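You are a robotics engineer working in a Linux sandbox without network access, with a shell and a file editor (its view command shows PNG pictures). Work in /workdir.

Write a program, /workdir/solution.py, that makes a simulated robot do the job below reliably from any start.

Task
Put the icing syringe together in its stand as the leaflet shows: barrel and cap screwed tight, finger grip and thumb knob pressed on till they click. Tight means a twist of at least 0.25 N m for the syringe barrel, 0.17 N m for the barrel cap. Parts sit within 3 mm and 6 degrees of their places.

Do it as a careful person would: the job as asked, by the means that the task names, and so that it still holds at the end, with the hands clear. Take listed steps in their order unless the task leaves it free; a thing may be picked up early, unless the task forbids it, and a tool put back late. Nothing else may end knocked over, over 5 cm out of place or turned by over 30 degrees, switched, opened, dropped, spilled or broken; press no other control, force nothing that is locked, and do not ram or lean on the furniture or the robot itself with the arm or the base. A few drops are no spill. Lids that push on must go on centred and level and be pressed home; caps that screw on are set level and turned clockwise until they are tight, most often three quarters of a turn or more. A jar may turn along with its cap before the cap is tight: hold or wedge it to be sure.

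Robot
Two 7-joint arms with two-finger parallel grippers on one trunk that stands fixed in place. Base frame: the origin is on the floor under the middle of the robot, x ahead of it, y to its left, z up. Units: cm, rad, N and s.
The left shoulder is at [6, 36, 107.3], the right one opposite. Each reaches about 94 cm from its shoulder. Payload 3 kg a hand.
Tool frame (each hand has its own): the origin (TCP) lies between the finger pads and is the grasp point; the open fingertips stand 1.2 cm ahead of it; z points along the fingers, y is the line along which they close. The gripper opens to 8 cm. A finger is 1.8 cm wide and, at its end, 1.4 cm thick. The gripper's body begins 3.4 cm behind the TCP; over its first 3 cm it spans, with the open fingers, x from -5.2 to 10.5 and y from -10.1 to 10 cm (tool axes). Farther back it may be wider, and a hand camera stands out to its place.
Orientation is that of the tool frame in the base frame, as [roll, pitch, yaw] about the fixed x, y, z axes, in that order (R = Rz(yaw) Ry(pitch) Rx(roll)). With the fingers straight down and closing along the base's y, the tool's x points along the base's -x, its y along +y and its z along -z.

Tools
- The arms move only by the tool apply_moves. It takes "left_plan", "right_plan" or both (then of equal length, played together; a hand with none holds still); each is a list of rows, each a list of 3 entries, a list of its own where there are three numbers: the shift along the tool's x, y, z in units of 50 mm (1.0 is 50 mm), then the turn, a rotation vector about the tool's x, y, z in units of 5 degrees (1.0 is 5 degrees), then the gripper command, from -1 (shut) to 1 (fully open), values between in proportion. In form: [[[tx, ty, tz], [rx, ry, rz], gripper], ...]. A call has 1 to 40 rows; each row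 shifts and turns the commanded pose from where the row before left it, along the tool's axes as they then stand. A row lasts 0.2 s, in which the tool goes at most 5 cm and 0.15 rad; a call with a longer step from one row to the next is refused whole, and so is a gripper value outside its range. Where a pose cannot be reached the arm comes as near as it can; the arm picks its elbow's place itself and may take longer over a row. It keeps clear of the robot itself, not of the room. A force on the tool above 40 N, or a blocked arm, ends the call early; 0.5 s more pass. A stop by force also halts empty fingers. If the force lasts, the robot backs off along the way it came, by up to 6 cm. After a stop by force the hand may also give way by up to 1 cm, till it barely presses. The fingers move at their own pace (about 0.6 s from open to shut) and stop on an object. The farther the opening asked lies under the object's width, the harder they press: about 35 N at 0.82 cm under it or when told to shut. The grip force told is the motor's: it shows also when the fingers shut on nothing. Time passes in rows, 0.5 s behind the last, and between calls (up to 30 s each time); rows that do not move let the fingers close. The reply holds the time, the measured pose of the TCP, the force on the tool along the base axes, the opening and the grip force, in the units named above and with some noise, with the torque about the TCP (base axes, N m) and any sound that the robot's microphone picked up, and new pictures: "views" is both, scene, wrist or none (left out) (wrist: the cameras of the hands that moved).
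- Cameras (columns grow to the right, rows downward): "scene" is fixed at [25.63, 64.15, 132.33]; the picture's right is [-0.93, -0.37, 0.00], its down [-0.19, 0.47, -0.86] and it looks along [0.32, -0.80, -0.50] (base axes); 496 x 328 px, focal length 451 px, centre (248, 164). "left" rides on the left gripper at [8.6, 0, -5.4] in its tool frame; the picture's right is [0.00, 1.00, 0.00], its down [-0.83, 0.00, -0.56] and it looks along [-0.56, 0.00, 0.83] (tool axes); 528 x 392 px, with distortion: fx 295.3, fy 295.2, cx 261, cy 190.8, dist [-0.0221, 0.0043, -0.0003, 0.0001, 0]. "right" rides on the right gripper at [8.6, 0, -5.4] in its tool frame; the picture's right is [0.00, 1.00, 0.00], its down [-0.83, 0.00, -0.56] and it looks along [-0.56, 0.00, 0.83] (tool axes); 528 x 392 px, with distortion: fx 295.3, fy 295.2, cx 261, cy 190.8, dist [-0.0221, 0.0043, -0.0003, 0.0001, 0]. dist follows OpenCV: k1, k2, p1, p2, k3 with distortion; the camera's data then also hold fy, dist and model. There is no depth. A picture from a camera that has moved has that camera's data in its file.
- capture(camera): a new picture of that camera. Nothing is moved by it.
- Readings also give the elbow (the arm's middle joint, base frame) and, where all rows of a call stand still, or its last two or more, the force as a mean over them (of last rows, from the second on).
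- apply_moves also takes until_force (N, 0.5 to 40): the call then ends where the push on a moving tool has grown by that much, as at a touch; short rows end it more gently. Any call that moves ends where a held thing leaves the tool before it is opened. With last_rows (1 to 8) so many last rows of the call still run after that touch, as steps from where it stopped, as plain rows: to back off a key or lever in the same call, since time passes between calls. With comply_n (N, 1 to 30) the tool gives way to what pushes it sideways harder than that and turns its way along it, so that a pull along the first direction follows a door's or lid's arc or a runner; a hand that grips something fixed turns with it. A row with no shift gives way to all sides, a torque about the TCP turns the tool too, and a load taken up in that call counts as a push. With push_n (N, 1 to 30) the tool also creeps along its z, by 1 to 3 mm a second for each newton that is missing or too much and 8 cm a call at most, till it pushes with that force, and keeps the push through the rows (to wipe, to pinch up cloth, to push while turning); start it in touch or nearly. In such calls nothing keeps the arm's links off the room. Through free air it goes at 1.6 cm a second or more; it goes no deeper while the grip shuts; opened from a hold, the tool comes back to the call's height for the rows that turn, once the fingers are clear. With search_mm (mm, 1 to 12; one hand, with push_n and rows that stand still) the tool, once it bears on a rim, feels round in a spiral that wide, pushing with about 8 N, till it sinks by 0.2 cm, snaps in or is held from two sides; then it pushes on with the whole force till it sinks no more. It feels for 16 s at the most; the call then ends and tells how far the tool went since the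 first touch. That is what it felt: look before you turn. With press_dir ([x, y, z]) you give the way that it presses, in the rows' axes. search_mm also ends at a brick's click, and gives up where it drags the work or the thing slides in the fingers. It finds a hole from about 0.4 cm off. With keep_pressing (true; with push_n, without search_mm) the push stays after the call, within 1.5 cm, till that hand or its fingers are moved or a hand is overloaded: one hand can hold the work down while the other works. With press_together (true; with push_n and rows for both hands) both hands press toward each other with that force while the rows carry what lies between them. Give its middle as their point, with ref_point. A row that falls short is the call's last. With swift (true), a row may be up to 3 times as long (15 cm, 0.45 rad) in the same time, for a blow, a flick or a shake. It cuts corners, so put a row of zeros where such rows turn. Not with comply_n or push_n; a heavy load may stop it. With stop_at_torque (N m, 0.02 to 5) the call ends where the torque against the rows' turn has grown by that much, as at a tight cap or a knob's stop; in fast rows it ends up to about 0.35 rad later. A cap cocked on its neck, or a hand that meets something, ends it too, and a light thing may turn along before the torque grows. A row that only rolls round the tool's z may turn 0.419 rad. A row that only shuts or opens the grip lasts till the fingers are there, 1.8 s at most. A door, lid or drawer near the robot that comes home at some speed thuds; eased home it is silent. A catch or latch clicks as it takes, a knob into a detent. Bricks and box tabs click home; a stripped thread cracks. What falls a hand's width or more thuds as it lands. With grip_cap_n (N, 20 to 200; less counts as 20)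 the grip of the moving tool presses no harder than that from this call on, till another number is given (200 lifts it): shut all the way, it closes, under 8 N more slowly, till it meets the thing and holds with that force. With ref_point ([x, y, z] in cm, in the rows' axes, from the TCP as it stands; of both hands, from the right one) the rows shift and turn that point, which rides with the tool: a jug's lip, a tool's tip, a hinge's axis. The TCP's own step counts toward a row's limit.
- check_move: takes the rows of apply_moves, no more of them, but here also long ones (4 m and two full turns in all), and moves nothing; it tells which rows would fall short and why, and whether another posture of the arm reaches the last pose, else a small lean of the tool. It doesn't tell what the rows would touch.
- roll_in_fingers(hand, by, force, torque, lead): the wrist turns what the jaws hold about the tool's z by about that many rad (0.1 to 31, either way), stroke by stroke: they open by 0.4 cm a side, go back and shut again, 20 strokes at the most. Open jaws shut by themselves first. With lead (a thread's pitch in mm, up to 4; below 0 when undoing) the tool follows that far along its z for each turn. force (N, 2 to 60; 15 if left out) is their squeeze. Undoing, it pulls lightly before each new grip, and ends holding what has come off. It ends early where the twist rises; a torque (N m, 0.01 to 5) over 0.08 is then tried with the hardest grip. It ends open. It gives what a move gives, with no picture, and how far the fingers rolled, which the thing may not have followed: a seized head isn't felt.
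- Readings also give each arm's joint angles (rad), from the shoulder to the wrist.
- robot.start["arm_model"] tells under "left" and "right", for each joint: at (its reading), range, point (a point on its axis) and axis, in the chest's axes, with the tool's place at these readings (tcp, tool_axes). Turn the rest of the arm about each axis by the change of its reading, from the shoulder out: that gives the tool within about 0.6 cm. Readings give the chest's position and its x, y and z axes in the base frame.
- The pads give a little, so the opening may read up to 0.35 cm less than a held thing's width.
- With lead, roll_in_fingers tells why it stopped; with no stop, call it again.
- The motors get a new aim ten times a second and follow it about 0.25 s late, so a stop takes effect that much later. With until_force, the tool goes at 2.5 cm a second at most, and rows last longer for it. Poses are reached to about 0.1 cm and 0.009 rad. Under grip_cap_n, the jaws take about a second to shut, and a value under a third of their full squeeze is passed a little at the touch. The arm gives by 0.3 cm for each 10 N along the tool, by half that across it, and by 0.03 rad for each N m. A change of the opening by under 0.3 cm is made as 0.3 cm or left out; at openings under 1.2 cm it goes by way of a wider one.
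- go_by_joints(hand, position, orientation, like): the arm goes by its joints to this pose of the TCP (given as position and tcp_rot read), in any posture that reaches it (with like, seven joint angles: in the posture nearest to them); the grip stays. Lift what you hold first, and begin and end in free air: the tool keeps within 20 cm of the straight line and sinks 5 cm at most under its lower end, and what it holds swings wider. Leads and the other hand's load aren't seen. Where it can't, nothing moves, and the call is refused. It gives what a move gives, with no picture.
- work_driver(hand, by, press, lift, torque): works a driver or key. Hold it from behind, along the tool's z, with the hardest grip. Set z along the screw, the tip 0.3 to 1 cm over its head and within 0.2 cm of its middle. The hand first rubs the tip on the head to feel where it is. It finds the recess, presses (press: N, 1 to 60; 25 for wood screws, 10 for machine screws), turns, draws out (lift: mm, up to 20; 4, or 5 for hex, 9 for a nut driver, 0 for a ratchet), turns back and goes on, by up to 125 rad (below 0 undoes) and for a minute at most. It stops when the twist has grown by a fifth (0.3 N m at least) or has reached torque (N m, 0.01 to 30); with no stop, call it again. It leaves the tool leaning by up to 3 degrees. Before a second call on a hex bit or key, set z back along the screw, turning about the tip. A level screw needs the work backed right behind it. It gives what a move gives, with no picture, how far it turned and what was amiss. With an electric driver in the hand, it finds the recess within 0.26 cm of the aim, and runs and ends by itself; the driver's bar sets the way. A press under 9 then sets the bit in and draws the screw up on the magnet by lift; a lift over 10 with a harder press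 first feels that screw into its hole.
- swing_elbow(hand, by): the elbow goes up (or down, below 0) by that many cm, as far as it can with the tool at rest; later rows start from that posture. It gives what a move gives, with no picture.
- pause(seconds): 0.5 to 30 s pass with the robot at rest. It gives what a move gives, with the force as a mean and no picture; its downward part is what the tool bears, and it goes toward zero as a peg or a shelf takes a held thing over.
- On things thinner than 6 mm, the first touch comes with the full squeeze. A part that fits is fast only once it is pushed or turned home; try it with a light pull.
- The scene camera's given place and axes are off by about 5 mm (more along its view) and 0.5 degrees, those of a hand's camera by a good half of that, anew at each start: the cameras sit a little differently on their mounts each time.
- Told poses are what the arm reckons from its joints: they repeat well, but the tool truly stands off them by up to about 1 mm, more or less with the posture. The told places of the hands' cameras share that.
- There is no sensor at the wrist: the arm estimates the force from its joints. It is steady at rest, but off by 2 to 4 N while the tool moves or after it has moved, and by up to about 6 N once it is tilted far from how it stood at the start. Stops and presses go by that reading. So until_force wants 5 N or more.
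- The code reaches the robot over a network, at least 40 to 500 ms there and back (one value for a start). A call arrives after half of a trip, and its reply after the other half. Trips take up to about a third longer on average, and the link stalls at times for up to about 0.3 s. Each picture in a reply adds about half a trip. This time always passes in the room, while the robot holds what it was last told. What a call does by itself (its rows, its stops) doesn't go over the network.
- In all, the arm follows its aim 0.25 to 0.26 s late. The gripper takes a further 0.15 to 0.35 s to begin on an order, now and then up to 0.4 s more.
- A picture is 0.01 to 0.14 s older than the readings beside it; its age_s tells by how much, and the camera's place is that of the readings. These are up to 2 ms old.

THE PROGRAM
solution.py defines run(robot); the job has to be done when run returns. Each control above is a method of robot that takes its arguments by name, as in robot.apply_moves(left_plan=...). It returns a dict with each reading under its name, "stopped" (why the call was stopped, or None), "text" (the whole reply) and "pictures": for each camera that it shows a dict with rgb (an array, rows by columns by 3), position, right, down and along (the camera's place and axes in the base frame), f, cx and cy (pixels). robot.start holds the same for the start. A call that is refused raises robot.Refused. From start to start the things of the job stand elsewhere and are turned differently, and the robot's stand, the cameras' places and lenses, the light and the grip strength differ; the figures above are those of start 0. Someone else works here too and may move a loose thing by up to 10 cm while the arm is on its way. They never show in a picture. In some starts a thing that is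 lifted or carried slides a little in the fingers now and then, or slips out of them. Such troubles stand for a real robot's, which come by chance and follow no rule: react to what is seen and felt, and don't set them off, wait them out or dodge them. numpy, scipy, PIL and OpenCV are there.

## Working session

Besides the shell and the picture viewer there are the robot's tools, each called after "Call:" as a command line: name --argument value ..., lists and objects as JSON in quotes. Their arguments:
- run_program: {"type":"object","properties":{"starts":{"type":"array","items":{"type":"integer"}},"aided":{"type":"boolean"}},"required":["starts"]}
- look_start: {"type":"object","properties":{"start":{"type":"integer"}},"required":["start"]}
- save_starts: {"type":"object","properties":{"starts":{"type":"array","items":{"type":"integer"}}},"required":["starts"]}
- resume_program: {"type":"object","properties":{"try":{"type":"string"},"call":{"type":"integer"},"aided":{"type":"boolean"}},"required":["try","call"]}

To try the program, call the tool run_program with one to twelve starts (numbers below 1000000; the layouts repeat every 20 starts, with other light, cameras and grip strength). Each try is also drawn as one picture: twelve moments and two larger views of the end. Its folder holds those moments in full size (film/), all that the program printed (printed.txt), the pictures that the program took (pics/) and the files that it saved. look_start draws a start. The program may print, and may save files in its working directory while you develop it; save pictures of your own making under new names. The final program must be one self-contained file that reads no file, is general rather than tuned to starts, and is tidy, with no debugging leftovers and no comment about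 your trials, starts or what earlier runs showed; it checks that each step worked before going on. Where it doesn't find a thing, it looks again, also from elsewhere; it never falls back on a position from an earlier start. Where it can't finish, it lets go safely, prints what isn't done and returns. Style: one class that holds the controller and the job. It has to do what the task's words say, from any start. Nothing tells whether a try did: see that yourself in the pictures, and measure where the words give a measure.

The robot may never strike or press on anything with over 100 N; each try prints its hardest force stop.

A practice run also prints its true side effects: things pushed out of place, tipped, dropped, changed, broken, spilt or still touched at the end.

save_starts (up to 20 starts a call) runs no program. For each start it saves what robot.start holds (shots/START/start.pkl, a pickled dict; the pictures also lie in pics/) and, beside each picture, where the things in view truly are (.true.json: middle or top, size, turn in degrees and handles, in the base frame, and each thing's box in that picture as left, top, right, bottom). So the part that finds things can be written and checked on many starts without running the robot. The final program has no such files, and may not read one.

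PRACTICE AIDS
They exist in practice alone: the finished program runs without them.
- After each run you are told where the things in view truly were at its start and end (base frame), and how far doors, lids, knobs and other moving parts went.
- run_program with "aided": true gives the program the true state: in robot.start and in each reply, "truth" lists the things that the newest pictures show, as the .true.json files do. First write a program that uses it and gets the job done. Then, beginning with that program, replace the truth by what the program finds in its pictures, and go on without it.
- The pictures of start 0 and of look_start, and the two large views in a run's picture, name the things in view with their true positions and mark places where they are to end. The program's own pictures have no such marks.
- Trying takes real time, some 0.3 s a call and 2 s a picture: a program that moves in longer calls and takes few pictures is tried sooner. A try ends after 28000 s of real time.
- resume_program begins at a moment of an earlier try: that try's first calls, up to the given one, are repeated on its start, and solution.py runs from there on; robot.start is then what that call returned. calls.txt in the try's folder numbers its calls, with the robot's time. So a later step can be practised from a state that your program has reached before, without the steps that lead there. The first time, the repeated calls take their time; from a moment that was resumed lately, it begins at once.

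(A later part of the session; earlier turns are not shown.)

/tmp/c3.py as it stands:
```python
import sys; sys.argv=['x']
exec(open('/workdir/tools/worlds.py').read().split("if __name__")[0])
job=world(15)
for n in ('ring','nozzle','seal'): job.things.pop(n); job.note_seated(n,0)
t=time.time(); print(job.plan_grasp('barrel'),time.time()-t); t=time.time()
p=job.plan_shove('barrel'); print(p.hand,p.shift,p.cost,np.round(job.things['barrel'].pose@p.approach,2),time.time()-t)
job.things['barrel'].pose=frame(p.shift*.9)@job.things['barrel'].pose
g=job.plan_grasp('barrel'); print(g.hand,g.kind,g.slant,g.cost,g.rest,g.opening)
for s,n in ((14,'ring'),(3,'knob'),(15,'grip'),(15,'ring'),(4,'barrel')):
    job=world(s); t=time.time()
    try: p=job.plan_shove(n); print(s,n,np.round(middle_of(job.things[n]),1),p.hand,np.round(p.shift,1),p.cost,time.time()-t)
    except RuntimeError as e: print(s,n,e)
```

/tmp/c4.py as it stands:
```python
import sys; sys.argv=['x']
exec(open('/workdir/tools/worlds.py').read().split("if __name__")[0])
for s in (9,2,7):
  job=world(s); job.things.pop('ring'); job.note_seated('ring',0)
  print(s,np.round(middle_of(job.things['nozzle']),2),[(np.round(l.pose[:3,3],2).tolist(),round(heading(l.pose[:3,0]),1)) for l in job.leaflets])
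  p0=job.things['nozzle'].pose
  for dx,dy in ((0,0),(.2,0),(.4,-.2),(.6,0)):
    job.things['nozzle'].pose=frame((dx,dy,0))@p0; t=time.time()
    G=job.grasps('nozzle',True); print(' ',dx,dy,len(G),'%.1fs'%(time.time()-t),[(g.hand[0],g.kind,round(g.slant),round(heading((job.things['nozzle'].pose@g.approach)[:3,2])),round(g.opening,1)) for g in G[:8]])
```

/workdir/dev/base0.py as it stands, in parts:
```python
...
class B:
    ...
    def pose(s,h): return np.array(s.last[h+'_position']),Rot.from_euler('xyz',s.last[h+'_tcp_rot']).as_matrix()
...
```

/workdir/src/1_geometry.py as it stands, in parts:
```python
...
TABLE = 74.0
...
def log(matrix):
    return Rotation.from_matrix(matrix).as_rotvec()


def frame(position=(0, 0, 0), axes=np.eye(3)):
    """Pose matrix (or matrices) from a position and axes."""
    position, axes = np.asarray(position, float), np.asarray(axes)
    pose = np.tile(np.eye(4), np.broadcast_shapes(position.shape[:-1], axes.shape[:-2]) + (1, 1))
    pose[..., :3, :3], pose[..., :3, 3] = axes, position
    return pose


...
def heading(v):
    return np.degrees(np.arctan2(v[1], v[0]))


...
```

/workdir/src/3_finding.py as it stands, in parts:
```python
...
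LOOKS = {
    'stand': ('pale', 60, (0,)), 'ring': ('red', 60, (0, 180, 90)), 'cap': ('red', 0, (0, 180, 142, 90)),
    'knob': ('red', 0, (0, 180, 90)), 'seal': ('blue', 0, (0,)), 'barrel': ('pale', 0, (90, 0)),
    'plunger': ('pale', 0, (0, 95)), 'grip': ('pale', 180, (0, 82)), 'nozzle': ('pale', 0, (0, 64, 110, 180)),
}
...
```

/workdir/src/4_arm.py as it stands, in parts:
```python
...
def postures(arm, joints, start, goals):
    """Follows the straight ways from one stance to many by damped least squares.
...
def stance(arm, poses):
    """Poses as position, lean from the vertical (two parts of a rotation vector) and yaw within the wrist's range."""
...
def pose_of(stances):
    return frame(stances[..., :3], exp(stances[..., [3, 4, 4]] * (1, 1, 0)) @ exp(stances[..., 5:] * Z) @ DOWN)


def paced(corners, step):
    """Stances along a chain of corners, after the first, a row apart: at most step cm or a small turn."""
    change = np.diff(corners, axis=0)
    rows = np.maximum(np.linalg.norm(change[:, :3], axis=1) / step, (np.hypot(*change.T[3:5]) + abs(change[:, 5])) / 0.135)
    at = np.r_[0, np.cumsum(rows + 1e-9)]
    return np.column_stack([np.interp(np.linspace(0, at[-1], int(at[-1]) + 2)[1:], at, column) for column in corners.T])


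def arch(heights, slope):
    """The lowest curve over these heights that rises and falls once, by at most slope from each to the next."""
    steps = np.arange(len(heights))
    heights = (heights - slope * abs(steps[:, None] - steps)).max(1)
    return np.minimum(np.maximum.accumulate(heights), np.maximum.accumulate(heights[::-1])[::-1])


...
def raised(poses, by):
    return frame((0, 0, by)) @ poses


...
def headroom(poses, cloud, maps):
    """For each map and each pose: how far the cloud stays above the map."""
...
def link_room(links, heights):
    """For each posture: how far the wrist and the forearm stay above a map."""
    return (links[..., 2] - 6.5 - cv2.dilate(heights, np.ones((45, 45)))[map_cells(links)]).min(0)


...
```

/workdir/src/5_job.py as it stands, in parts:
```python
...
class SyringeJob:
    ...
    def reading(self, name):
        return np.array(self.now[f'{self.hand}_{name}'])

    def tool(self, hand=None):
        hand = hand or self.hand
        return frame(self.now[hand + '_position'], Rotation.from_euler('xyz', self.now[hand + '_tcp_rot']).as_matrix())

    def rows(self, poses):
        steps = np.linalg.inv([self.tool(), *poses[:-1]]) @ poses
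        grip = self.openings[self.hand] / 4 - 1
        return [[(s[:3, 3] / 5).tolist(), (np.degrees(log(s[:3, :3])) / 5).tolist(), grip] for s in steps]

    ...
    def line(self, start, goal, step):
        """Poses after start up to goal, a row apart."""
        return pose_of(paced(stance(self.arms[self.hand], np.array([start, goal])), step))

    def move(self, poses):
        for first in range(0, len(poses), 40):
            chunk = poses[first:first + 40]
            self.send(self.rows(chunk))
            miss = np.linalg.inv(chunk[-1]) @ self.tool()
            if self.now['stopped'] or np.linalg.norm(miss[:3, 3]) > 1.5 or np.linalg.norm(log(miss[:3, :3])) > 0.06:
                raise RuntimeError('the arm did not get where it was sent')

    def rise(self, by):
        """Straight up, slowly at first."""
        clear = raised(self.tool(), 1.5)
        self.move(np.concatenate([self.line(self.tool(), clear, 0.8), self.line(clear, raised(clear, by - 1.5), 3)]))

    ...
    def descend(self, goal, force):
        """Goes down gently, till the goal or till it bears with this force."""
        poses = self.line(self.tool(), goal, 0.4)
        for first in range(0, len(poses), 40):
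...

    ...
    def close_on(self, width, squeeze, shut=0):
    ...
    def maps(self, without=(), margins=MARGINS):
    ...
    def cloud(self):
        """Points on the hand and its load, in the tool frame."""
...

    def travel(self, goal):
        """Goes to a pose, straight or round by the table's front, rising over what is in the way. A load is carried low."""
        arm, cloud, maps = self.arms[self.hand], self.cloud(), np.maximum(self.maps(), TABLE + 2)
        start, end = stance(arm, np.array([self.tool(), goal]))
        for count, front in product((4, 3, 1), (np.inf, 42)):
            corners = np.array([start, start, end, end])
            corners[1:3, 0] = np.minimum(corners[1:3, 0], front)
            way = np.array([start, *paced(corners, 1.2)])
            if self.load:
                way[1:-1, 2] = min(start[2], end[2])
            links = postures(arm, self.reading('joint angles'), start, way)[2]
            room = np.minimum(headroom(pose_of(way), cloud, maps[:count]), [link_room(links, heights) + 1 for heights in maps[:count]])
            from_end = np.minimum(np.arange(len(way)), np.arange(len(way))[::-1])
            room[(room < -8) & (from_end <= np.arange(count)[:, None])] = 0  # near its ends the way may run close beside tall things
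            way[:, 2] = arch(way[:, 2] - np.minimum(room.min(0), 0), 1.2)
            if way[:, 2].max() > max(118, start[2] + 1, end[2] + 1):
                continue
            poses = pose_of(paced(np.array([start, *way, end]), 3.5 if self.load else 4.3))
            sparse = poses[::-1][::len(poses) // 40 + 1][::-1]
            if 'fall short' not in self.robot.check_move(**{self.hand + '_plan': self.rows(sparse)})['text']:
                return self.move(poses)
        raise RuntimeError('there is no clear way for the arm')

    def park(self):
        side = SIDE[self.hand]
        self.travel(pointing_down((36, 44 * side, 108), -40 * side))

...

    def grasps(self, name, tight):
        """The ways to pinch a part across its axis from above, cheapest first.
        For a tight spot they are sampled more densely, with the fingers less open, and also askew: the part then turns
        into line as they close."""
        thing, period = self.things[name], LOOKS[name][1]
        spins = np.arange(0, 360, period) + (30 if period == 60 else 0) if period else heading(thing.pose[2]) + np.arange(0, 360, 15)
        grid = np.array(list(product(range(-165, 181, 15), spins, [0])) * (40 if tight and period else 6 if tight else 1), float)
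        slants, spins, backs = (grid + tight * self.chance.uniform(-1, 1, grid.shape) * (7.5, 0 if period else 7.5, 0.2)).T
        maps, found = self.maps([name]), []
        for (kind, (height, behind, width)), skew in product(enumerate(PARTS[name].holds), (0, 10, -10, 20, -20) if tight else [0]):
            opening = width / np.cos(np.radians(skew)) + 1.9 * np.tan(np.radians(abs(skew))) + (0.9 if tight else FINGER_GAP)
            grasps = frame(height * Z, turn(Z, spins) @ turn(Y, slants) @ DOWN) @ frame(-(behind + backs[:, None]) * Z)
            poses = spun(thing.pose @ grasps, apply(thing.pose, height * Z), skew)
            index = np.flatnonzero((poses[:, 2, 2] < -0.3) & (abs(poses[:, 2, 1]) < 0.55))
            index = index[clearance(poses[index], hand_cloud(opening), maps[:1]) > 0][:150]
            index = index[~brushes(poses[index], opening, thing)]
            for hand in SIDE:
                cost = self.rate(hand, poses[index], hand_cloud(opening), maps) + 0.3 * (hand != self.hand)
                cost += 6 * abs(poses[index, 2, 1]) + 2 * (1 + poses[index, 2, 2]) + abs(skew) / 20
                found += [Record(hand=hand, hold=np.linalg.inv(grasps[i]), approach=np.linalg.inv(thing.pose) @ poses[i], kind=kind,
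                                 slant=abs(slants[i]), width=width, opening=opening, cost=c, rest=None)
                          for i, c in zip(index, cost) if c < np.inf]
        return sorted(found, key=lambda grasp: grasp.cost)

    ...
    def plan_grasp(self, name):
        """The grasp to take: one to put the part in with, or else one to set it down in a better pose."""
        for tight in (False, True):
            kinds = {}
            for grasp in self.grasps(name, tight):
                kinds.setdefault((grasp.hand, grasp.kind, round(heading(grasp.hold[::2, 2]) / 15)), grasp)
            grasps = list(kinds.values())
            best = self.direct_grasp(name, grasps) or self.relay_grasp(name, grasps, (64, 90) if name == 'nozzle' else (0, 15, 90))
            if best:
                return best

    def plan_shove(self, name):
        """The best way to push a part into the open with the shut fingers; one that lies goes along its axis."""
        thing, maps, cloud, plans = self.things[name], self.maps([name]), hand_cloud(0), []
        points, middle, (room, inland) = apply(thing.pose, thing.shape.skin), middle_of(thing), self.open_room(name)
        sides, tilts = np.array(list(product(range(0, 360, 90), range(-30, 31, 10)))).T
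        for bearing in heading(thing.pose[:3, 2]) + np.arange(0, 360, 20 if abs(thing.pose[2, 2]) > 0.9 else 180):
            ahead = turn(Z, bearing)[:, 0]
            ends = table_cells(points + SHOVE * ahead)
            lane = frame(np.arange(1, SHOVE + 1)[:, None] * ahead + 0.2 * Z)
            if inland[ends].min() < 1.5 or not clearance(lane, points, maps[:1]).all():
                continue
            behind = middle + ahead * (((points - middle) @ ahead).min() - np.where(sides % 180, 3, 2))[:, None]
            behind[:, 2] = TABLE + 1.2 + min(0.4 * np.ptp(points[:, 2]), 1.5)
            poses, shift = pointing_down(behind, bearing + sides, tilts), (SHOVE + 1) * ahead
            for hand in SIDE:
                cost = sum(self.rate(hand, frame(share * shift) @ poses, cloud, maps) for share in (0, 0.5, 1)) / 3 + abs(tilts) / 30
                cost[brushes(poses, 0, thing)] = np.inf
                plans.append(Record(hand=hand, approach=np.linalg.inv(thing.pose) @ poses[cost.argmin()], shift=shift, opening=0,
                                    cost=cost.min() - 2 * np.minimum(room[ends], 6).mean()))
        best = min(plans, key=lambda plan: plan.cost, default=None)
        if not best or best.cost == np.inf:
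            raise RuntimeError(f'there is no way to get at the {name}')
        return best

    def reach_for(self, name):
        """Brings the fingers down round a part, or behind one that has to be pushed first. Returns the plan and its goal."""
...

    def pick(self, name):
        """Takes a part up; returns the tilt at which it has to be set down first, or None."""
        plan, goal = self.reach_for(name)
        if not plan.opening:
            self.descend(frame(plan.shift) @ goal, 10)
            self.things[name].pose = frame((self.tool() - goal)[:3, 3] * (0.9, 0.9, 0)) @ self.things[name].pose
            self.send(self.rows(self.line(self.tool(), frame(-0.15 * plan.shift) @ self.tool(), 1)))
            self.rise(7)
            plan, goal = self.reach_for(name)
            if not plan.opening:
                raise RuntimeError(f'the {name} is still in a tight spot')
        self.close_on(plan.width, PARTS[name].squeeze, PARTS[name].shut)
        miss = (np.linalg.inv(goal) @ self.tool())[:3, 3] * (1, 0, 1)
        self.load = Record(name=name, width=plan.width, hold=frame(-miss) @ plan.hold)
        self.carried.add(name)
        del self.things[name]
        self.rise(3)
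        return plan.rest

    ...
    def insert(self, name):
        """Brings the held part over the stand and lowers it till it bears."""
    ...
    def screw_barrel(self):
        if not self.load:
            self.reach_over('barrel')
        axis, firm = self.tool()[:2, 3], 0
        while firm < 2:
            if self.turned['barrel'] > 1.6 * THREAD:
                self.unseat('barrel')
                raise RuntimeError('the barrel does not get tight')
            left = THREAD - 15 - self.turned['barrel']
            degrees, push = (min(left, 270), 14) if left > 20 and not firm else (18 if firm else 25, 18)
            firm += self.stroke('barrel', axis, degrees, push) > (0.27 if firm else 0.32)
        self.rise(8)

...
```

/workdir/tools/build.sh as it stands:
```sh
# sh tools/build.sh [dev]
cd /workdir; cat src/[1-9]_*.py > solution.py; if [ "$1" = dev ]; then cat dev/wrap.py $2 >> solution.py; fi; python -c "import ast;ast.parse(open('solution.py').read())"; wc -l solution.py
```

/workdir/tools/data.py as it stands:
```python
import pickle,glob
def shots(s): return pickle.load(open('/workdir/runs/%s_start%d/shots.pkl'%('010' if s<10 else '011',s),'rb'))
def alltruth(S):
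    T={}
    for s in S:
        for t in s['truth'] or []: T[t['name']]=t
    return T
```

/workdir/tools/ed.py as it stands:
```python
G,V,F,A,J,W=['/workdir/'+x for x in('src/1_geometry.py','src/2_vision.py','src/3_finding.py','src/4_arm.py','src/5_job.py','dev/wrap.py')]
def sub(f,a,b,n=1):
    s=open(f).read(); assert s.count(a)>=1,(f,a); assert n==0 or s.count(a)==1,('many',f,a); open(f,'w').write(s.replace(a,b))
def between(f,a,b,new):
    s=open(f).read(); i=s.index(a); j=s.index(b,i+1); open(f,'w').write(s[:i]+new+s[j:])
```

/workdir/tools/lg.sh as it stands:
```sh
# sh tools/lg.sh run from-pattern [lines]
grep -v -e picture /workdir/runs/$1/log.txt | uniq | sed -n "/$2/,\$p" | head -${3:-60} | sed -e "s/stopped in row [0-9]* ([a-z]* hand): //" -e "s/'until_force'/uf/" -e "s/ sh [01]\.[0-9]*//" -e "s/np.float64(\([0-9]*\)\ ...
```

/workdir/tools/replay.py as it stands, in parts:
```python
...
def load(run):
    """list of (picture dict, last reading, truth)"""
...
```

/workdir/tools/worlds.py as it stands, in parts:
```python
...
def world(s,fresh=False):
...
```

```bash
cd /workdir; python tools/rp.py 024_start109 right 81 91; python tools/rp.py 024_start114 left 48 64 t;  sh tools/lg.sh 024_start114 "> mount ring" 16; ls runs/024_start114/pics | head -60 | tr '\n' ' '
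```

```text
82 162.9 [70.11, 22.52, 93.49] [3.14, -0.94, 0.51] q [0.88, 0.99, -0.3, 1.24, -0.78, 0.03, -2.04] F [-0.9, 1.2, 2.1] M [-0.15, 0.29, -0.07] 2.93 
85 166.5 [70.07, 22.93, 93.74] [-3.14, -0.94, -0.02] q [1.1, 1.08, -0.51, 1.07, -0.62, 0.54, -1.69] F [-0.5, 0.7, 1.6] M [0.05, 0.29, 0.05] 2.93 
87 169.3 [70.23, 22.94, 82.23] [-3.14, -0.96, -0.01] q [1.06, 1.33, -0.53, 0.9, -0.64, 0.51, -1.56] F [-1.2, 0.1, 2.3] M [0.2, 0.18, 0.14] 2.93 
88 170.6 [70.15, 22.9, 82.25] [3.14, -0.95, -0.01] q [1.06, 1.33, -0.53, 0.91, -0.64, 0.5, -1.56] F [-1.5, 1.4, 1.4] M [0.08, 0.06, -0.05] 2.93 
89 172.9 [70.19, 23.01, 79.75] [-3.13, -0.95, -0.02] q [1.04, 1.4, -0.52, 0.82, -0.63, 0.52, -1.55] F [-1.5, 0.6, 3.0] M [0.05, 0.24, 0.13] 2.93 
90 174.7 [70.2, 22.98, 79.71] [-3.13, -0.95, -0.02] q [1.04, 1.4, -0.52, 0.82, -0.63, 0.52, -1.55] F [-1.7, -0.3, 3.3] M [0.12, 0.27, 0.2] 2.11 
91 176.2 [70.2, 22.93, 82.67] [-3.13, -0.95, -0.02] q [1.06, 1.32, -0.52, 0.91, -0.65, 0.51, -1.57] F [-1.4, 0.3, -0.1] M [0.11, 0.08, 0.09] 2.11 
50 88.9 [67.9, 40.09, 90.24] [3.14, -0.0, -3.13] q [-0.04, 0.43, -0.03, 1.94, 0.02, 0.78, -0.06] F [-1.0, -0.1, 0.0] M [0.0, -0.13, -0.07] 6.3 ["left joints allow a turn about the tool's z of: [4.189, -2.618]"]
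53 92.0 [68.02, 39.99, 84.21] [-3.14, 0.0, -2.16] q [0.07, 0.54, -0.14, 1.94, 0.12, 0.66, 0.84] F [-2.1, 0.6, -1.1] M [-0.14, -0.22, -0.07] 6.3 ["left joints allow a turn about the tool's z of: [5.061, -1.745]"]
55 93.7 [67.96, 40.04, 78.75] [-3.14, -0.0, -2.17] q [0.06, 0.66, -0.12, 1.92, 0.14, 0.57, 0.81] F [0.2, 0.6, -0.1] M [-0.07, -0.03, -0.01] 6.3 ["left joints allow a turn about the tool's z of: [5.061, -1.745]"]
56 95.8 [68.05, 39.99, 76.38] [-3.14, -0.0, -2.17] q [0.05, 0.71, -0.11, 1.9, 0.15, 0.54, 0.81] F [-0.4, 0.4, 0.3] M [-0.07, -0.13, -0.05] 6.3 ["left joints allow a turn about the tool's z of: [5.236, -1.745]"]
57 97.5 [68.05, 40.02, 76.37] [3.14, 0.0, -2.17] q [0.05, 0.71, -0.12, 1.9, 0.14, 0.54, 0.81] F [0.0, 0.4, 0.0] M [-0.08, -0.12, -0.01] 4.97 ["left joints allow a turn about the tool's z of: [5.236, -1.745]"]
58 98.8 [68.02, 39.96, 79.32] [3.14, 0.0, -2.17] q [0.06, 0.65, -0.13, 1.92, 0.13, 0.58, 0.82] F [1.0, -0.2, -2.4] M [0.0, 0.02, -0.13] 4.97 ["left joints allow a turn about the tool's z of: [5.061, -1.745]"]
60 102.9 [51.19, 12.7, 85.36] [3.14, 0.0, 2.85] q [0.31, 0.27, 0.16, 2.37, -0.09, 0.51, 0.25] F [0.8, 0.9, -1.5] M [-0.18, 0.08, -0.08] 4.97 ["left joints allow a turn about the tool's z of: [4.538, -1.92]"]
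63 106.3 [51.24, 12.64, 85.27] [3.14, -0.0, -2.03] q [0.53, 0.27, -0.05, 2.37, 0.03, 0.51, 1.57] F [-0.4, -0.3, -0.7] M [0.0, -0.12, -0.04] 4.97 ["left joints allow a turn about the tool's z of: [5.934, -0.524]"]
> mount ring t62 cpu30 #48 left
 > pick ring t62 cpu30 #48 left
  plan left kind 0 slant 0 op 6.3 cost 4.1 rest None
  track True ring at [68.01 40.04 75.1] tilt 0.0 yaw 75.5 m 0.62 | true [67.9 40.0 75.1] t0 y-164
  #56 t96 {uf: 7} [68.05 39.99 76.38] F [-0.4 0.4 0.3] op 6.3 0.0  
  #57 t98 {'grip_cap_n': 30} [68.05 40.02 76.37] F [0.0 0.4 0.0] op 4.97 33.0  
 > insert ring t99 cpu32 #58 left
  hold change [0.0 0.0 0.0] [-0.0 -0.0 0.0] m0 0.58 max 0.58 ring at [51.23 12.64 84.0] tilt 0.2 yaw 93.7 m 1.00 | true [51.2 12.7 84.0] t1 y-148
  track True stand at [51.3 12.66 77.22] tilt 0.2 yaw 93.9 m 0.57 | true [51.2 12.7 77.2] t0 y-86
  #66 t110 {uf: 8} [51.32 12.62 82.65] F [-0.8 0.2 0.1] op 4.95 32.4 touch 
  height_over_seat 0.73 
  #67 t112 {'push_n': 10 'search_mm': 3} [51.22 12.6 81.93] F [-0.4 0.1 1.0] op 4.95 32.5 it sank and bears again or is held from two sides; the commanded pose is now the
  height_over_seat 0.01 
  #68 t114 {uf: 8} [51.22 12.6 81.93] F [-0.2 -0.2 0.1] op 4.95 32.4 touch 
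  height_over_seat 0.01 
> confirm ring t116 cpu33 #70 left
000_left.json 000_left.png 000_right.json 000_right.png 000_scene.json 000_scene.png 006_left.json 006_left.png 009_left.json 009_left.png 012_left.json 012_left.png 016_left.json 016_left.png 022_right.json 022_right.png 025_right.json 025_right.png 029_right.json 029_right.png 032_right.json 032_right.png 036_right.json 036_right.png 040_right.json 040_right.png 043_right.json 043_right.png 049_left.json 049_left.png 053_left.json 053_left.png 057_left.json 057_left.png 061_left.json 061_left.png 065_left.json 065_left.png 074_left.json 074_left.png 077_left.json 077_left.png 088_left.json 088_left.png 092_left.json 092_left.png 098_right.json 098_right.png 101_right.json 101_right.png 110_right.json 110_right.png 114_right.json 114_right.png 122_right.json 122_right.png 125_right.json 125_right.png 131_left.json 131_left.png 
```

```bash
cd /workdir; grep -n -E '^ *(59|60|61)\b' runs/024_start114/calls.txt | cut -c1-1500; cat > /tmp/c5.py <<'EOF'
import sys; sys.argv=['x']
exec(open('/workdir/tools/worlds.py').read().split("if __name__")[0])
f=open('/workdir/runs/024_start114/replies.pkl','rb'); R=[pickle.load(f) for _ in range(62)]
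job=world(14); job.hand='left'; job.now=R[58]; a=job.arms['left']
print([(np.round(l.pose[:3,3],2).tolist(),round(heading(l.pose[:3,0]),1)) for l in job.leaflets])
ring=job.things.pop('ring'); job.load=Record(name='ring',width=5,hold=np.linalg.inv(job.tool())@raised(ring.pose,3))
job.robot.check_move=lambda **k:{'text':''}
def mv(poses): print(np.round(np.c_[stance(a,poses),headroom(poses,job.cloud(),job.maps(margins=(0,1))).T],1))
job.move=mv
goal=frame(R[60]['left_position'],Rotation.from_euler('xyz',R[60]['left_tcp_rot']).as_matrix()); job.travel(goal)
print(R[59]['text'][:600])
EOF
python /tmp/c5.py
```

```text
59:59 99.1 s check_move
60:60 102.9 s apply_moves
61:61 103.1 s capture
[([71.04, 10.65, 74.02], np.float64(-91.2)), ([72.04, 67.55, 74.0], np.float64(-89.7))]
[[ 68.   40.   82.7   0.    0.    1.    6.4 -89. ]
 [ 68.   40.   86.    0.    0.    1.    9.8 -85.7]
 [ 68.   40.   89.3   0.    0.    1.   13.1 -82.3]
 [ 68.   40.   92.7   0.    0.    1.   16.4 -79. ]
 [ 66.9  38.2  95.2   0.    0.    0.9   4.2   0.5]
 [ 65.7  36.2  97.6   0.    0.    0.8   6.4   3.5]
 [ 64.5  34.3  95.6   0.    0.    0.7   7.7   4.8]
 [ 63.3  32.3  93.2   0.    0.    0.6   8.7   5.8]
 [ 62.1  30.4  90.8   0.    0.    0.5  10.2   7.3]
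 [ 60.9  28.4  88.3   0.    0.    0.4  11.2   8.1]
 [ 59.7  26.5  85.9   0.    0.    0.3   9.7   9.5]
 [ 58.   23.8  85.4   0.   -0.    0.2   9.1   9. ]
 [ 56.3  21.   85.4   0.   -0.    0.1   8.    7. ]
 [ 54.6  18.2  85.4   0.   -0.   -0.    2.5   1.5]
 [ 52.9  15.5  85.4   0.   -0.   -0.2   2.5   1.5]
 [ 51.2  12.7  85.4  -0.   -0.   -0.3   2.5   1.5]]
every row is in reach
```

```bash
cd /workdir; cat > /tmp/e4.py <<'EOF'
import sys; sys.path.insert(0,'/workdir/tools')
from ed import *
between(J,"    def travel(self, goal):","    def park(self):",'''    def travel(self, goal):
        """Goes to a pose, straight or by a bend, rising over what is in the way. A load is carried low."""
        arm, cloud, (bare, *wide) = self.arms[self.hand], self.cloud(), self.maps(margins=(0, 2.25, 1.25))
        start, end = stance(arm, np.array([self.tool(), goal]))
        for heights, span in product(np.maximum(np.clip(wide, TABLE + 2, TABLE + 31), bare), ((0, 99), (0, 42), (48, 99))):
            corners = np.array([start, start, end, end])
            corners[1:3, 0] = np.clip(corners[1:3, 0], *span)
            way = np.array([start, *paced(corners, 1.2)])
            if self.load:
                way[1:-1, 2] = min(start[2], end[2])
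            room = np.minimum(headroom(pose_of(way), cloud, [heights])[0],
                              link_room(postures(arm, self.reading('joint angles'), start, way)[2], heights) + 1)
            room[0] *= room[0] > -50  # it may begin right at the wall
            way[:, 2] = arch(way[:, 2] - np.minimum(room, 0), 1.2)
            if way[:, 2].max() > max(118, start[2] + 1, end[2] + 1):
                continue
            poses = pose_of(paced(np.array([start, *way, end]), 3.5 if self.load else 4.3))
            sparse = poses[::-1][::len(poses) // 40 + 1][::-1]
            if 'fall short' not in self.robot.check_move(**{self.hand + '_plan': self.rows(sparse)})['text']:
                return self.move(poses)
        raise RuntimeError('there is no clear way for the arm')

''')
sub(J,"TABLE + 1.2 + min(0.4 * np.ptp(points[:, 2]), 1.5)","TABLE + 1.2 + np.clip(np.ptp(points[:, 2]) - 1, 0.3, 3)")
between(J,"    def pick(self, name):","        self.close_on(plan.width,",'''    def shove(self, name, shift):
        start = self.tool()
        self.descend(frame(shift) @ start, 12)
        self.things[name].pose = frame(0.8 * (self.tool() - start)[:3, 3] * (1, 1, 0)) @ self.things[name].pose
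        self.move(self.line(self.tool(), frame(-0.15 * shift) @ self.tool(), 1))
        self.rise(7)

    def pick(self, name):
        """Takes a part up; returns the tilt at which it has to be set down first, or None."""
        for _ in range(4):
            plan, goal = self.reach_for(name)
            if plan.opening:
                break
            self.shove(name, plan.shift)
        else:
            raise RuntimeError(f'the {name} stays in a tight spot')
''')
sub(J,"def grasps(self, name, tight):","def grasps(self, name, density):")
sub(J,'''For a tight spot they are sampled more densely, with the fingers less open, and also askew: the part then turns
        into line as they close."""
        thing, period = self.things[name], LOOKS[name][1]''','''For a tight spot (density above 0) more of them are tried, with the fingers less open, and also askew: the part
        then turns into line as they close."""
        thing, period, tight = self.things[name], LOOKS[name][1], density > 0''')
sub(J,"* (40 if tight and period else 6 if tight else 1), float)","* max(1, density * (40 if period else 6)), float)")
sub(J,"> 0][:150]","> 0][:150 * max(1, density)]")
sub(J,'''        for tight in (False, True):
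            kinds = {}
            for grasp in self.grasps(name, tight):''','''        for density in (0, 1, 5):
            kinds = {}
            for grasp in self.grasps(name, density):''')
sub(J,"(18 if firm else 25, 18)","(13 if firm else 22, 18)")
EOF
python /tmp/e4.py; python /tmp/c5.py; sed -i 's/,True)/,5)/' /tmp/c4.py; python /tmp/c4.py | cut -c1-150; python /tmp/c3.py
```

```text
[([71.04, 10.65, 74.02], np.float64(-91.2)), ([72.04, 67.55, 74.0], np.float64(-89.7))]
[[ 6.800e+01  4.000e+01  8.270e+01  0.000e+00  0.000e+00  1.000e+00
   6.500e+00 -8.890e+01]
 [ 6.800e+01  4.000e+01  8.620e+01  0.000e+00  0.000e+00  1.000e+00
   1.000e+01 -8.550e+01]
 [ 6.800e+01  4.000e+01  8.960e+01  0.000e+00  0.000e+00  1.000e+00
   1.340e+01 -8.200e+01]
 [ 6.800e+01  4.000e+01  9.300e+01  0.000e+00  0.000e+00  1.000e+00
   1.680e+01 -7.860e+01]
 [ 6.800e+01  4.000e+01  9.640e+01  0.000e+00  0.000e+00  1.000e+00
   2.020e+01 -7.520e+01]
 [ 6.800e+01  4.000e+01  9.990e+01  0.000e+00  0.000e+00  1.000e+00
   2.360e+01 -7.180e+01]
 [ 6.720e+01  3.860e+01  1.016e+02  0.000e+00  0.000e+00  9.000e-01
   1.050e+01  7.000e+00]
 [ 6.580e+01  3.640e+01  9.970e+01  0.000e+00  0.000e+00  8.000e-01
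   8.000e+00  5.000e+00]
 [ 6.460e+01  3.440e+01  9.720e+01  0.000e+00  0.000e+00  7.000e-01
   8.900e+00  6.000e+00]
 [ 6.340e+01  3.240e+01  9.470e+01  0.000e+00  0.000e+00  6.000e-01
   1.030e+01  7.400e+00]
 [ 6.210e+01  3.040e+01  9.220e+01  0.000e+00  0.000e+00  5.000e-01
   1.110e+01  8.200e+00]
 [ 6.090e+01  2.840e+01  8.980e+01  0.000e+00  0.000e+00  4.000e-01
   1.260e+01  9.500e+00]
 [ 5.960e+01  2.640e+01  8.730e+01  0.000e+00  0.000e+00  3.000e-01
   1.110e+01  1.090e+01]
 [ 5.820e+01  2.410e+01  8.540e+01  0.000e+00  0.000e+00  2.000e-01
   9.100e+00  9.000e+00]
 [ 5.650e+01  2.120e+01  8.540e+01  0.000e+00 -0.000e+00  1.000e-01
   9.100e+00  7.000e+00]
 [ 5.470e+01  1.840e+01  8.540e+01  0.000e+00 -0.000e+00 -0.000e+00
   2.700e+00  1.500e+00]
 [ 5.290e+01  1.550e+01  8.540e+01  0.000e+00 -0.000e+00 -2.000e-01
   2.500e+00  1.500e+00]
 [ 5.120e+01  1.270e+01  8.540e+01 -0.000e+00 -0.000e+00 -3.000e-01
   2.500e+00  1.500e+00]]
every row is in reach
9 [70.81 22.77 76.85] [([72.0, -2.92, 74.01], np.float64(-90.0)), ([71.98, 52.6, 74.01], np.float64(-89.9))]
  0 0 35 5.5s [('r', 0, 59, 3, np.float64(3.0)), ('r', 0, 52, 1, np.float64(3.0)), ('r', 0, 58, 1, np.float64(3.0)), ('r', 0, 55, -1, np.float64(3.0))
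  0.2 0 22 5.3s [('r', 0, 55, 1, np.float64(3.0)), ('r', 0, 60, 3, np.float64(3.0)), ('r', 0, 60, 1, np.float64(3.0)), ('r', 0, 58, 1, np.float64(3.0)
  0.4 -0.2 2 5.5s [('r', 0, 57, -1, np.float64(3.0)), ('r', 0, 62, -1, np.float64(3.0))]
  0.6 0 1 5.3s [('r', 0, 62, 0, np.float64(3.3))]
2 [58.05 24.65 75.51] [([71.4, 7.0, 73.99], np.float64(-90.3)), ([71.62, 67.48, 74.0], np.float64(-89.5))]
  0 0 573 3.0s [('l', 0, 67, -8, np.float64(3.3)), ('l', 0, 70, 13, np.float64(3.3)), ('l', 0, 58, -158, np.float64(3.8)), ('l', 0, 57, -157, np.float
  0.2 0 510 2.8s [('l', 0, 59, -127, np.float64(3.8)), ('l', 0, 63, -99, np.float64(3.8)), ('l', 0, 80, 39, np.float64(3.3)), ('l', 0, 72, 20, np.floa
  0.4 -0.2 418 2.9s [('l', 0, 75, 28, np.float64(3.3)), ('l', 0, 76, 28, np.float64(3.3)), ('l', 0, 74, 21, np.float64(3.3)), ('l', 0, 82, 35, np.floa
  0.6 0 425 2.9s [('l', 0, 68, -11, np.float64(3.8)), ('l', 0, 67, -33, np.float64(3.8)), ('l', 0, 66, -71, np.float64(3.8)), ('l', 0, 66, -61, np.flo
7 [54.41 15.47 75.69] [([65.71, 5.61, 73.99], np.float64(-90.6)), ([66.8, 62.34, 74.02], np.float64(-89.8))]
  0 0 42 2.6s [('r', 0, 76, -32, np.float64(3.0)), ('r', 0, 77, -31, np.float64(3.0)), ('l', 0, 79, -33, np.float64(3.0)), ('r', 0, 85, -43, np.float6
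  0.2 0 32 2.7s [('r', 0, 80, -35, np.float64(3.0)), ('r', 0, 85, -42, np.float64(3.0)), ('r', 0, 81, -35, np.float64(3.0)), ('r', 0, 81, -34, np.floa
  0.4 -0.2 9 2.6s [('r', 0, 82, -37, np.float64(3.0)), ('r', 0, 82, -36, np.float64(3.0)), ('r', 0, 80, -32, np.float64(3.0)), ('l', 0, 82, -37, np.fl
  0.6 0 13 2.6s [('l', 0, 81, -33, np.float64(3.0)), ('l', 0, 88, -40, np.float64(3.0)), ('l', 0, 83, -35, np.float64(3.0)), ('l', 0, 82, -39, np.floa
None 3.2062106132507324
right [-0.4770588  6.983725   0.       ] -6.916184786554153 [[-9.800e-01 -7.000e-02 -1.700e-01  5.487e+01]
 [-7.000e-02  1.000e+00 -1.000e-02  9.500e-01]
 [ 1.700e-01  0.000e+00 -9.800e-01  7.815e+01]
 [ 0.000e+00  0.000e+00  0.000e+00  1.000e+00]] 0.22539734840393066
left 0 75.0 0.9291287829655417 0 5.14
14 ring there is no way to get at the ring
3 knob there is no way to get at the knob
15 grip [ 35.4 -12.5  75.3] left [1.8 6.8 0. ] -10.491145880878035 0.8335669040679932
15 ring there is no way to get at the ring
4 barrel [64.5 -4.3 76.1] left [-1.8 -6.8  0. ] -8.335743716234084 0.13125824928283691
```

```bash
cd /workdir; sh tools/build.sh dev
```

```text
1594 solution.py
```

Call:
run_program --starts '[114,35,21,23,24,31]' --aided true

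```text
start 114: the program ran to its end; ended at 697 s after 451 calls; force stops 0; side effects: none; picture: runs/025_start114/film.png
truly, at the start (base frame, cm): syringe stand middle [51.2, 12.7, 77.2], turned -86.0 degrees; nozzle ring middle [67.9, 40.0, 75.1], turned -164.0 degrees; star nozzle middle [41.1, 28.9, 76.8], turned 103.0 degrees; silicone seal middle [53.3, 35.1, 78.4], turned -120.0 degrees; syringe plunger middle [58.7, -10.1, 80.7], turned -40.0 degrees; syringe barrel middle [49.7, -8.6, 76.0], turned 89.0 degrees; barrel cap middle [45.8, 2.1, 75.4], turned -88.0 degrees; finger grip middle [39.2, 12.8, 75.3], turned 47.0 degrees; thumb knob middle [39.7, 5.4, 74.9], turned 148.0 degrees; nozzle holder middle [51.5, 32.0, 76.2], turned -120.0 degrees; roller cage middle [49.5, 53.4, 74.9], turned -72.0 degrees; syringe leaflet middle [70.9, 10.5, 88.3], turned -91.0 degrees; turntable leaflet middle [71.9, 67.5, 88.3], turned -90.0 degrees
truly, at the end (base frame, cm): syringe stand middle [51.2, 12.9, 77.2], turned -95.0 degrees; nozzle ring middle [51.2, 12.9, 80.7], turned -155.0 degrees; star nozzle middle [51.2, 12.9, 79.8], turned -173.0 degrees; silicone seal middle [51.2, 12.9, 80.6], turned -146.0 degrees; syringe plunger middle [51.2, 12.9, 89.4], turned -46.0 degrees; syringe barrel middle [51.2, 12.9, 85.9], turned -160.0 degrees; barrel cap middle [51.2, 12.9, 91.1], turned 129.0 degrees; finger grip middle [51.2, 12.9, 92.7], turned 84.0 degrees; thumb knob middle [51.2, 12.9, 96.1], turned 155.0 degrees; roller cage middle [49.5, 53.4, 74.9], turned -72.0 degrees; nozzle holder middle [51.5, 32.0, 76.2], turned -120.0 degrees

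start 35: the program ran to its end; ended at 974 s after 636 calls; force stops 0; side effects: none; picture: runs/025_start35/film.png
truly, at the start (base frame, cm): syringe stand middle [49.0, -8.0, 77.2], turned -90.0 degrees; nozzle ring middle [53.6, -18.7, 75.1], turned 175.0 degrees; star nozzle middle [37.8, 18.7, 76.8], turned -64.0 degrees; silicone seal middle [47.0, 11.9, 78.4], turned -87.0 degrees; syringe plunger middle [43.8, -26.0, 80.7], turned -1.0 degrees; syringe barrel middle [54.4, 9.0, 76.0], turned 94.0 degrees; barrel cap middle [36.0, -23.0, 75.4], turned -101.0 degrees; finger grip middle [35.4, -12.5, 75.3], turned 87.0 degrees; thumb knob middle [36.5, 8.1, 74.9], turned -52.0 degrees; syringe leaflet middle [66.9, -8.0, 88.3], turned -90.0 degrees; nozzle holder middle [47.1, 8.3, 76.2], turned -87.0 degrees; light switch rocker middle [73.5, -25.0, 124.3], turned to 7.0 degrees (shut -7.0, open 7.0); turntable leaflet middle [66.9, 47.5, 88.3], turned -90.0 degrees
truly, at the end (base frame, cm): syringe stand middle [49.1, -8.1, 77.2], turned -100.0 degrees; nozzle ring middle [49.1, -8.1, 80.7], turned 138.0 degrees; star nozzle middle [49.2, -8.0, 79.8], turned 74.0 degrees; silicone seal middle [49.1, -8.0, 80.6], turned -166.0 degrees; syringe plunger middle [49.1, -8.1, 89.4], turned -8.0 degrees; syringe barrel middle [49.1, -8.1, 85.9], turned -1.0 degrees; barrel cap middle [49.1, -8.1, 91.1], turned 149.0 degrees; finger grip middle [49.1, -8.1, 92.7], turned 78.0 degrees; thumb knob middle [49.1, -8.1, 96.1], turned -49.0 degrees; bronze bush middle [37.0, 42.5, 74.9], turned -90.0 degrees; roller cage middle [44.5, 33.4, 74.9], turned -72.0 degrees; turntable foot middle [46.5, 55.0, 77.1], turned -90.0 degrees;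 turntable leaflet middle [66.9, 47.5, 88.3], turned -90.0 degrees; centre knob middle [35.5, 65.5, 74.7], turned -90.0 degrees; light switch rocker middle [73.5, -25.0, 124.3], turned to 7.0 degrees (shut -7.0, open 7.0)
truly, parts that move: light switch rocker turns from -7 (shut) to 7 (open) degrees: 7 at the start, 7 to 7 on the way, 7 at the end

start 21: the program ran to its end; ended at 692 s after 460 calls; force stops 0; side effects: none; picture: runs/025_start21/film.png
truly, at the start (base frame, cm): syringe stand middle [53.3, -1.4, 77.2], turned -93.0 degrees; nozzle ring middle [41.0, 12.5, 75.1], turned -93.0 degrees; star nozzle middle [43.3, 22.9, 76.8], turned -137.0 degrees; silicone seal middle [54.9, 18.8, 78.4], turned -90.0 degrees; syringe plunger middle [60.0, -28.6, 80.7], turned 160.0 degrees; syringe barrel middle [48.9, -21.2, 76.0], turned 50.0 degrees; barrel cap middle [41.7, 0.5, 75.4], turned 58.0 degrees; finger grip middle [40.0, -8.4, 75.3], turned 86.0 degrees; thumb knob middle [63.4, -18.6, 74.9], turned -132.0 degrees; syringe leaflet middle [69.2, 6.6, 88.3], turned -91.0 degrees; nozzle holder middle [54.9, 15.2, 76.2], turned -90.0 degrees; roller cage middle [49.5, 38.4, 74.9], turned -72.0 degrees; turntable leaflet middle [71.8, 52.5, 88.3], turned -90.0 degrees
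truly, at the end (base frame, cm): syringe stand middle [53.4, -1.1, 77.2], turned -101.0 degrees; nozzle ring middle [53.4, -1.1, 80.7], turned -103.0 degrees; star nozzle middle [53.4, -1.1, 79.8], turned -171.0 degrees; syringe plunger middle [53.4, -1.1, 89.4], turned 156.0 degrees; syringe barrel middle [53.4, -1.1, 85.9], turned 91.0 degrees; barrel cap middle [53.4, -1.1, 91.1], turned -48.0 degrees; finger grip middle [53.4, -1.1, 92.7], turned 77.0 degrees; thumb knob middle [53.4, -1.1, 96.1], turned -98.0 degrees; bronze bush middle [42.0, 47.5, 74.9], turned -90.0 degrees; roller cage middle [49.5, 38.4, 74.9], turned -72.0 degrees; turntable foot middle [51.5, 60.0, 77.1], turned -90.0 degrees; turntable leaflet middle [71.8, 52.5, 88.3], turned -90.0 degrees

start 23: the program ran to its end; ended at 779 s after 404 calls; force stops 0; side effects: none; picture: runs/025_start23/film.png
truly, at the start (base frame, cm): syringe stand middle [42.0, 1.7, 77.2], turned -109.0 degrees; nozzle ring middle [44.4, 17.0, 75.1], turned 134.0 degrees; star nozzle middle [57.7, 2.7, 76.8], turned 15.0 degrees; silicone seal middle [54.6, 21.5, 78.4], turned -81.0 degrees; syringe plunger middle [37.9, -19.1, 80.7], turned 122.0 degrees; syringe barrel middle [52.8, -16.7, 76.0], turned 114.0 degrees; barrel cap middle [44.6, -12.4, 75.4], turned -81.0 degrees; finger grip middle [46.8, -28.4, 75.3], turned 143.0 degrees; thumb knob middle [67.1, -29.2, 74.9], turned 139.0 degrees; syringe leaflet middle [70.0, -2.8, 88.3], turned -88.0 degrees; nozzle holder middle [55.2, 17.9, 76.2], turned -81.0 degrees
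truly, at the end (base frame, cm): syringe stand middle [42.1, 1.8, 77.2], turned -119.0 degrees; nozzle ring middle [42.1, 1.8, 80.7], turned 121.0 degrees; star nozzle middle [42.1, 1.8, 79.8], turned -14.0 degrees; silicone seal middle [42.1, 1.8, 80.6], turned -121.0 degrees; syringe plunger middle [42.1, 1.8, 89.4], turned 125.0 degrees; syringe barrel middle [42.1, 1.8, 85.9], turned -179.0 degrees; barrel cap middle [42.1, 1.8, 91.1], turned 86.0 degrees; finger grip middle [42.1, 1.8, 92.7], turned 58.0 degrees; thumb knob middle [42.1, 1.8, 96.1], turned 146.0 degrees; bronze bush middle [42.0, 47.5, 74.9], turned -90.0 degrees; roller cage middle [49.5, 38.4, 74.9], turned -72.0 degrees; turntable foot middle [51.5, 60.0, 77.1], turned -90.0 degrees; centre knob middle [40.5, 70.5, 74.7], turned -90.0 degrees; turntable leaflet middle [71.9, 52.5, 88.3], turned -90.0 degrees

start 24: the program ran to its end; ended at 704 s after 438 calls; force stops 0; side effects: none; picture: runs/025_start24/film.png
truly, at the start (base frame, cm): syringe stand middle [61.6, 9.2, 77.2], turned -90.0 degrees; nozzle ring middle [52.2, 21.2, 75.1], turned -169.0 degrees; star nozzle middle [55.3, -6.4, 76.8], turned -63.0 degrees; silicone seal middle [65.6, 28.6, 78.4], turned -89.0 degrees; syringe plunger middle [64.5, -17.9, 80.7], turned 51.0 degrees; syringe barrel middle [64.5, -4.4, 76.0], turned 75.0 degrees; barrel cap middle [51.6, 6.2, 75.4], turned -90.0 degrees; finger grip middle [52.6, -17.6, 75.3], turned -159.0 degrees; thumb knob middle [49.1, -8.6, 74.9], turned -93.0 degrees; nozzle holder middle [65.6, 25.0, 76.2], turned -89.0 degrees; syringe leaflet middle [80.0, 7.5, 88.3], turned -91.0 degrees; roller cage middle [59.5, 48.4, 74.9],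 turned -72.0 degrees
truly, at the end (base frame, cm): syringe stand middle [61.7, 9.1, 77.2], turned -106.0 degrees; nozzle ring middle [61.7, 9.1, 80.7], turned -168.0 degrees; star nozzle middle [61.8, 9.1, 79.8], turned -84.0 degrees; silicone seal middle [61.8, 9.1, 80.6], turned -104.0 degrees; syringe barrel middle [61.7, 9.1, 85.9], turned -13.0 degrees; barrel cap middle [61.7, 9.1, 91.1], turned -172.0 degrees; finger grip middle [61.7, 9.1, 92.7], turned -107.0 degrees; thumb knob middle [61.7, 9.1, 96.1], turned -86.0 degrees; bronze bush middle [52.0, 57.5, 74.9], turned -90.0 degrees; roller cage middle [59.5, 48.4, 74.9], turned -72.0 degrees

start 31: the program ran to its end; ended at 833 s after 485 calls; force stops 0; side effects: none; picture: runs/025_start31/film.png
truly, at the start (base frame, cm): syringe stand middle [61.2, 2.1, 77.2], turned -98.0 degrees; nozzle ring middle [48.7, -2.4, 75.1], turned 63.0 degrees; star nozzle middle [50.3, 26.7, 76.8], turned 46.0 degrees; silicone seal middle [59.5, 26.9, 78.4], turned -93.0 degrees; syringe plunger middle [62.8, -16.9, 80.7], turned 92.0 degrees; syringe barrel middle [46.2, -19.1, 76.0], turned -2.0 degrees; barrel cap middle [49.5, -11.3, 75.4], turned -7.0 degrees; finger grip middle [46.8, 7.8, 75.3], turned -107.0 degrees; thumb knob middle [56.6, -22.2, 74.9], turned 98.0 degrees; nozzle holder middle [59.3, 23.3, 76.2], turned -93.0 degrees; syringe leaflet middle [77.0, 0.9, 88.3], turned -90.0 degrees; roller cage middle [54.5, 43.4, 74.9], turned -72.0 degrees
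truly, at the end (base frame, cm): syringe stand middle [61.2, 2.2, 77.2], turned -99.0 degrees; nozzle ring middle [61.2, 2.1, 80.7], turned 79.0 degrees; silicone seal middle [61.2, 2.1, 80.6], turned -99.0 degrees; syringe plunger middle [61.2, 2.1, 89.4], turned 93.0 degrees; syringe barrel middle [61.2, 2.1, 85.9], turned -124.0 degrees; barrel cap middle [61.2, 2.1, 91.1], turned 168.0 degrees; finger grip middle [61.2, 2.1, 92.7], turned -99.0 degrees; thumb knob middle [61.2, 2.1, 96.1], turned 102.0 degrees; bronze bush middle [47.0, 52.5, 74.9], turned -90.0 degrees; roller cage middle [54.5, 43.4, 74.9], turned -72.0 degrees; turntable foot middle [56.5, 65.0, 77.1], turned -90.0 degrees; nozzle holder middle [59.3, 23.3, 76.2], turned -93.0 degrees
```

```bash
cd /workdir; cat > tools/ov.sh <<'EOF'
cd /workdir; for r in runs/$1_*; do echo == $r; grep -e '!!' -e CRASH -e END -e shove -e '> find' -e 'press_with' $r/log.txt | cut -c1-150; cat $r/printed.txt; done; python tools/moved.py "$1_*"; python tools/tw.py $(cd runs; ls -d $1_*) | grep -v '^$' | sed 's/\[F[0-9]*\]//g'
EOF
sh tools/ov.sh 025
```

```text
== runs/025_start114
  !! send RuntimeError('the barrel slipped out of the fingers')
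 > find barrel t257 cpu37 #168 left
END t696 cpu52 pics 73
== runs/025_start21
  !! close_on RuntimeError('the fingers did not close on the part')
END t692 cpu59 pics 80
== runs/025_start23
END t778 cpu48 pics 68
== runs/025_start24
  > find barrel t247 cpu38 #160 left
END t703 cpu53 pics 73
== runs/025_start31
END t833 cpu55 pics 84
== runs/025_start35
  !! close_on RuntimeError('the fingers did not close on the part')
  > find nozzle t151 cpu32 #97 right
> press_with_tips seal t276 cpu42 #185 left
  shove right [-0.49, 6.98, 0.0] cost -6.9 (0.2s)
  !! send RuntimeError('the barrel slipped out of the fingers')
 > find barrel t355 cpu50 #231 left
  > find barrel t395 cpu59 #258 left
  !! reach_for RuntimeError('the barrel is not where it seemed to be')
  > find barrel t487 cpu72 #314 right
END t974 cpu90 pics 122
025_start35 turntable roller calls 254 255 [60.6, 74.5, 75.9] [60.6, 79.9, 75.9] -90.0
025_start35 turntable roller calls 255 255 [60.6, 79.9, 75.9] [66.4, 77.2, 75.9] -90.0
025_start35 turntable roller calls 255 256 [66.4, 77.2, 75.9] [60.6, 79.9, 75.9] -90.0
025_start35 turntable roller calls 256 256 [60.6, 79.9, 75.9] [66.4, 77.2, 75.9] -90.0
025_start35 turntable roller calls 256 257 [66.4, 77.2, 75.9] [60.6, 79.9, 75.9] -90.0
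025_start35 turntable roller calls 257 257 [60.6, 79.9, 75.9] [66.4, 77.2, 75.9] -90.0
025_start35 turntable roller calls 257 258 [66.4, 77.2, 75.9] [60.6, 74.5, 75.9] -90.0
025_start35 turntable roller calls 258 258 [60.6, 74.5, 75.9] [60.6, 79.9, 75.9] -90.0
025_start35 turntable roller calls 258 259 [60.6, 79.9, 75.9] [60.6, 74.5, 75.9] -90.0
025_start35 turntable roller calls 259 259 [60.6, 74.5, 75.9] [60.6, 79.9, 75.9] -90.0
025_start35 turntable roller calls 259 260 [60.6, 79.9, 75.9] [60.6, 74.5, 75.9] -90.0
025_start35 turntable roller calls 260 260 [60.6, 74.5, 75.9] [66.4, 77.2, 75.9] -90.0
025_start35 turntable roller calls 260 261 [66.4, 77.2, 75.9] [60.6, 74.5, 75.9] -90.0
025_start35 turntable roller calls 266 266 [60.6, 74.5, 75.9] [66.4, 77.2, 75.9] -90.0
025_start35 turntable roller calls 266 266 [66.4, 77.2, 75.9] [60.6, 79.9, 75.9] -90.0
025_start35 turntable roller calls 266 267 [60.6, 79.9, 75.9] [60.6, 74.5, 75.9] -90.0
== 025_start114
screw_barrel: 0.01 327/-86  0.03 67/-86  0.02 168/-86  0.06 28/-86  0.23 7/-86  0.54 358/-88  0.23 358/-88  0.58 356/-93  
screw_cap: 0.02 284/-93  0.02 43/-93  0.02 162/-93  0.25 289/-93  0.26 290/-93  0.43 289/-95  0.42 289/-95  
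== 025_start21
screw_barrel: 0.04 212/-93  0.03 317/-93  0.07 60/-93  0.03 235/-93  0.03 213/-93  0.33 201/-93  0.4 201/-93  
screw_cap: 0.04 222/-93  0.01 321/-93  0.03 60/-93  0.22 221/-93  0.49 221/-95  0.47 221/-101  
== 025_start23
screw_barrel: 0.07 83/-109  0.09 180/-109  0.02 278/-109  -0.01 96/-109  0.02 74/-109  0.38 67/-109  0.66 64/-112  
screw_cap: 0.02 268/-112  -0.02 358/-112  0.03 88/-112  0.14 264/-112  0.4 265/-117  0.48 265/-119  
== 025_start24
screw_barrel: 0.05 137/-90  0.02 244/-90  -0.01 351/-90  0.0 198/-90  0.02 177/-90  0.22 164/-90  0.59 160/-99  0.33 158/-100  
screw_cap: 0.08 203/-100  0.07 310/-100  0.03 57/-100  0.24 202/-100  0.31 201/-100  0.69 202/-105  0.4 201/-106  
== 025_start31
screw_barrel: -0.03 176/-98  0.02 285/-98  0.04 34/-98  0.16 199/-98  0.09 177/-98  0.5 160/-99  0.4 159/-99  
screw_cap: 0.01 304/-99  0.0 50/-99  0.0 154/-99  0.19 292/-99  0.16 291/-99  0.33 291/-99  0.29 292/-99  
== 025_start35
screw_barrel: 0.06 209/-90  0.0 318/-90  0.03 68/-90  0.12 278/-90  0.13 257/-90  0.21 235/-90  0.19 228/-90  0.71 225/-91  0.16 225/-91  0.61 224/-91  
screw_cap: 0.01 145/-91  0.01 256/-91  0.05 6/-91  0.11 151/-91  0.18 151/-91  0.61 150/-95  0.39 150/-100  
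```

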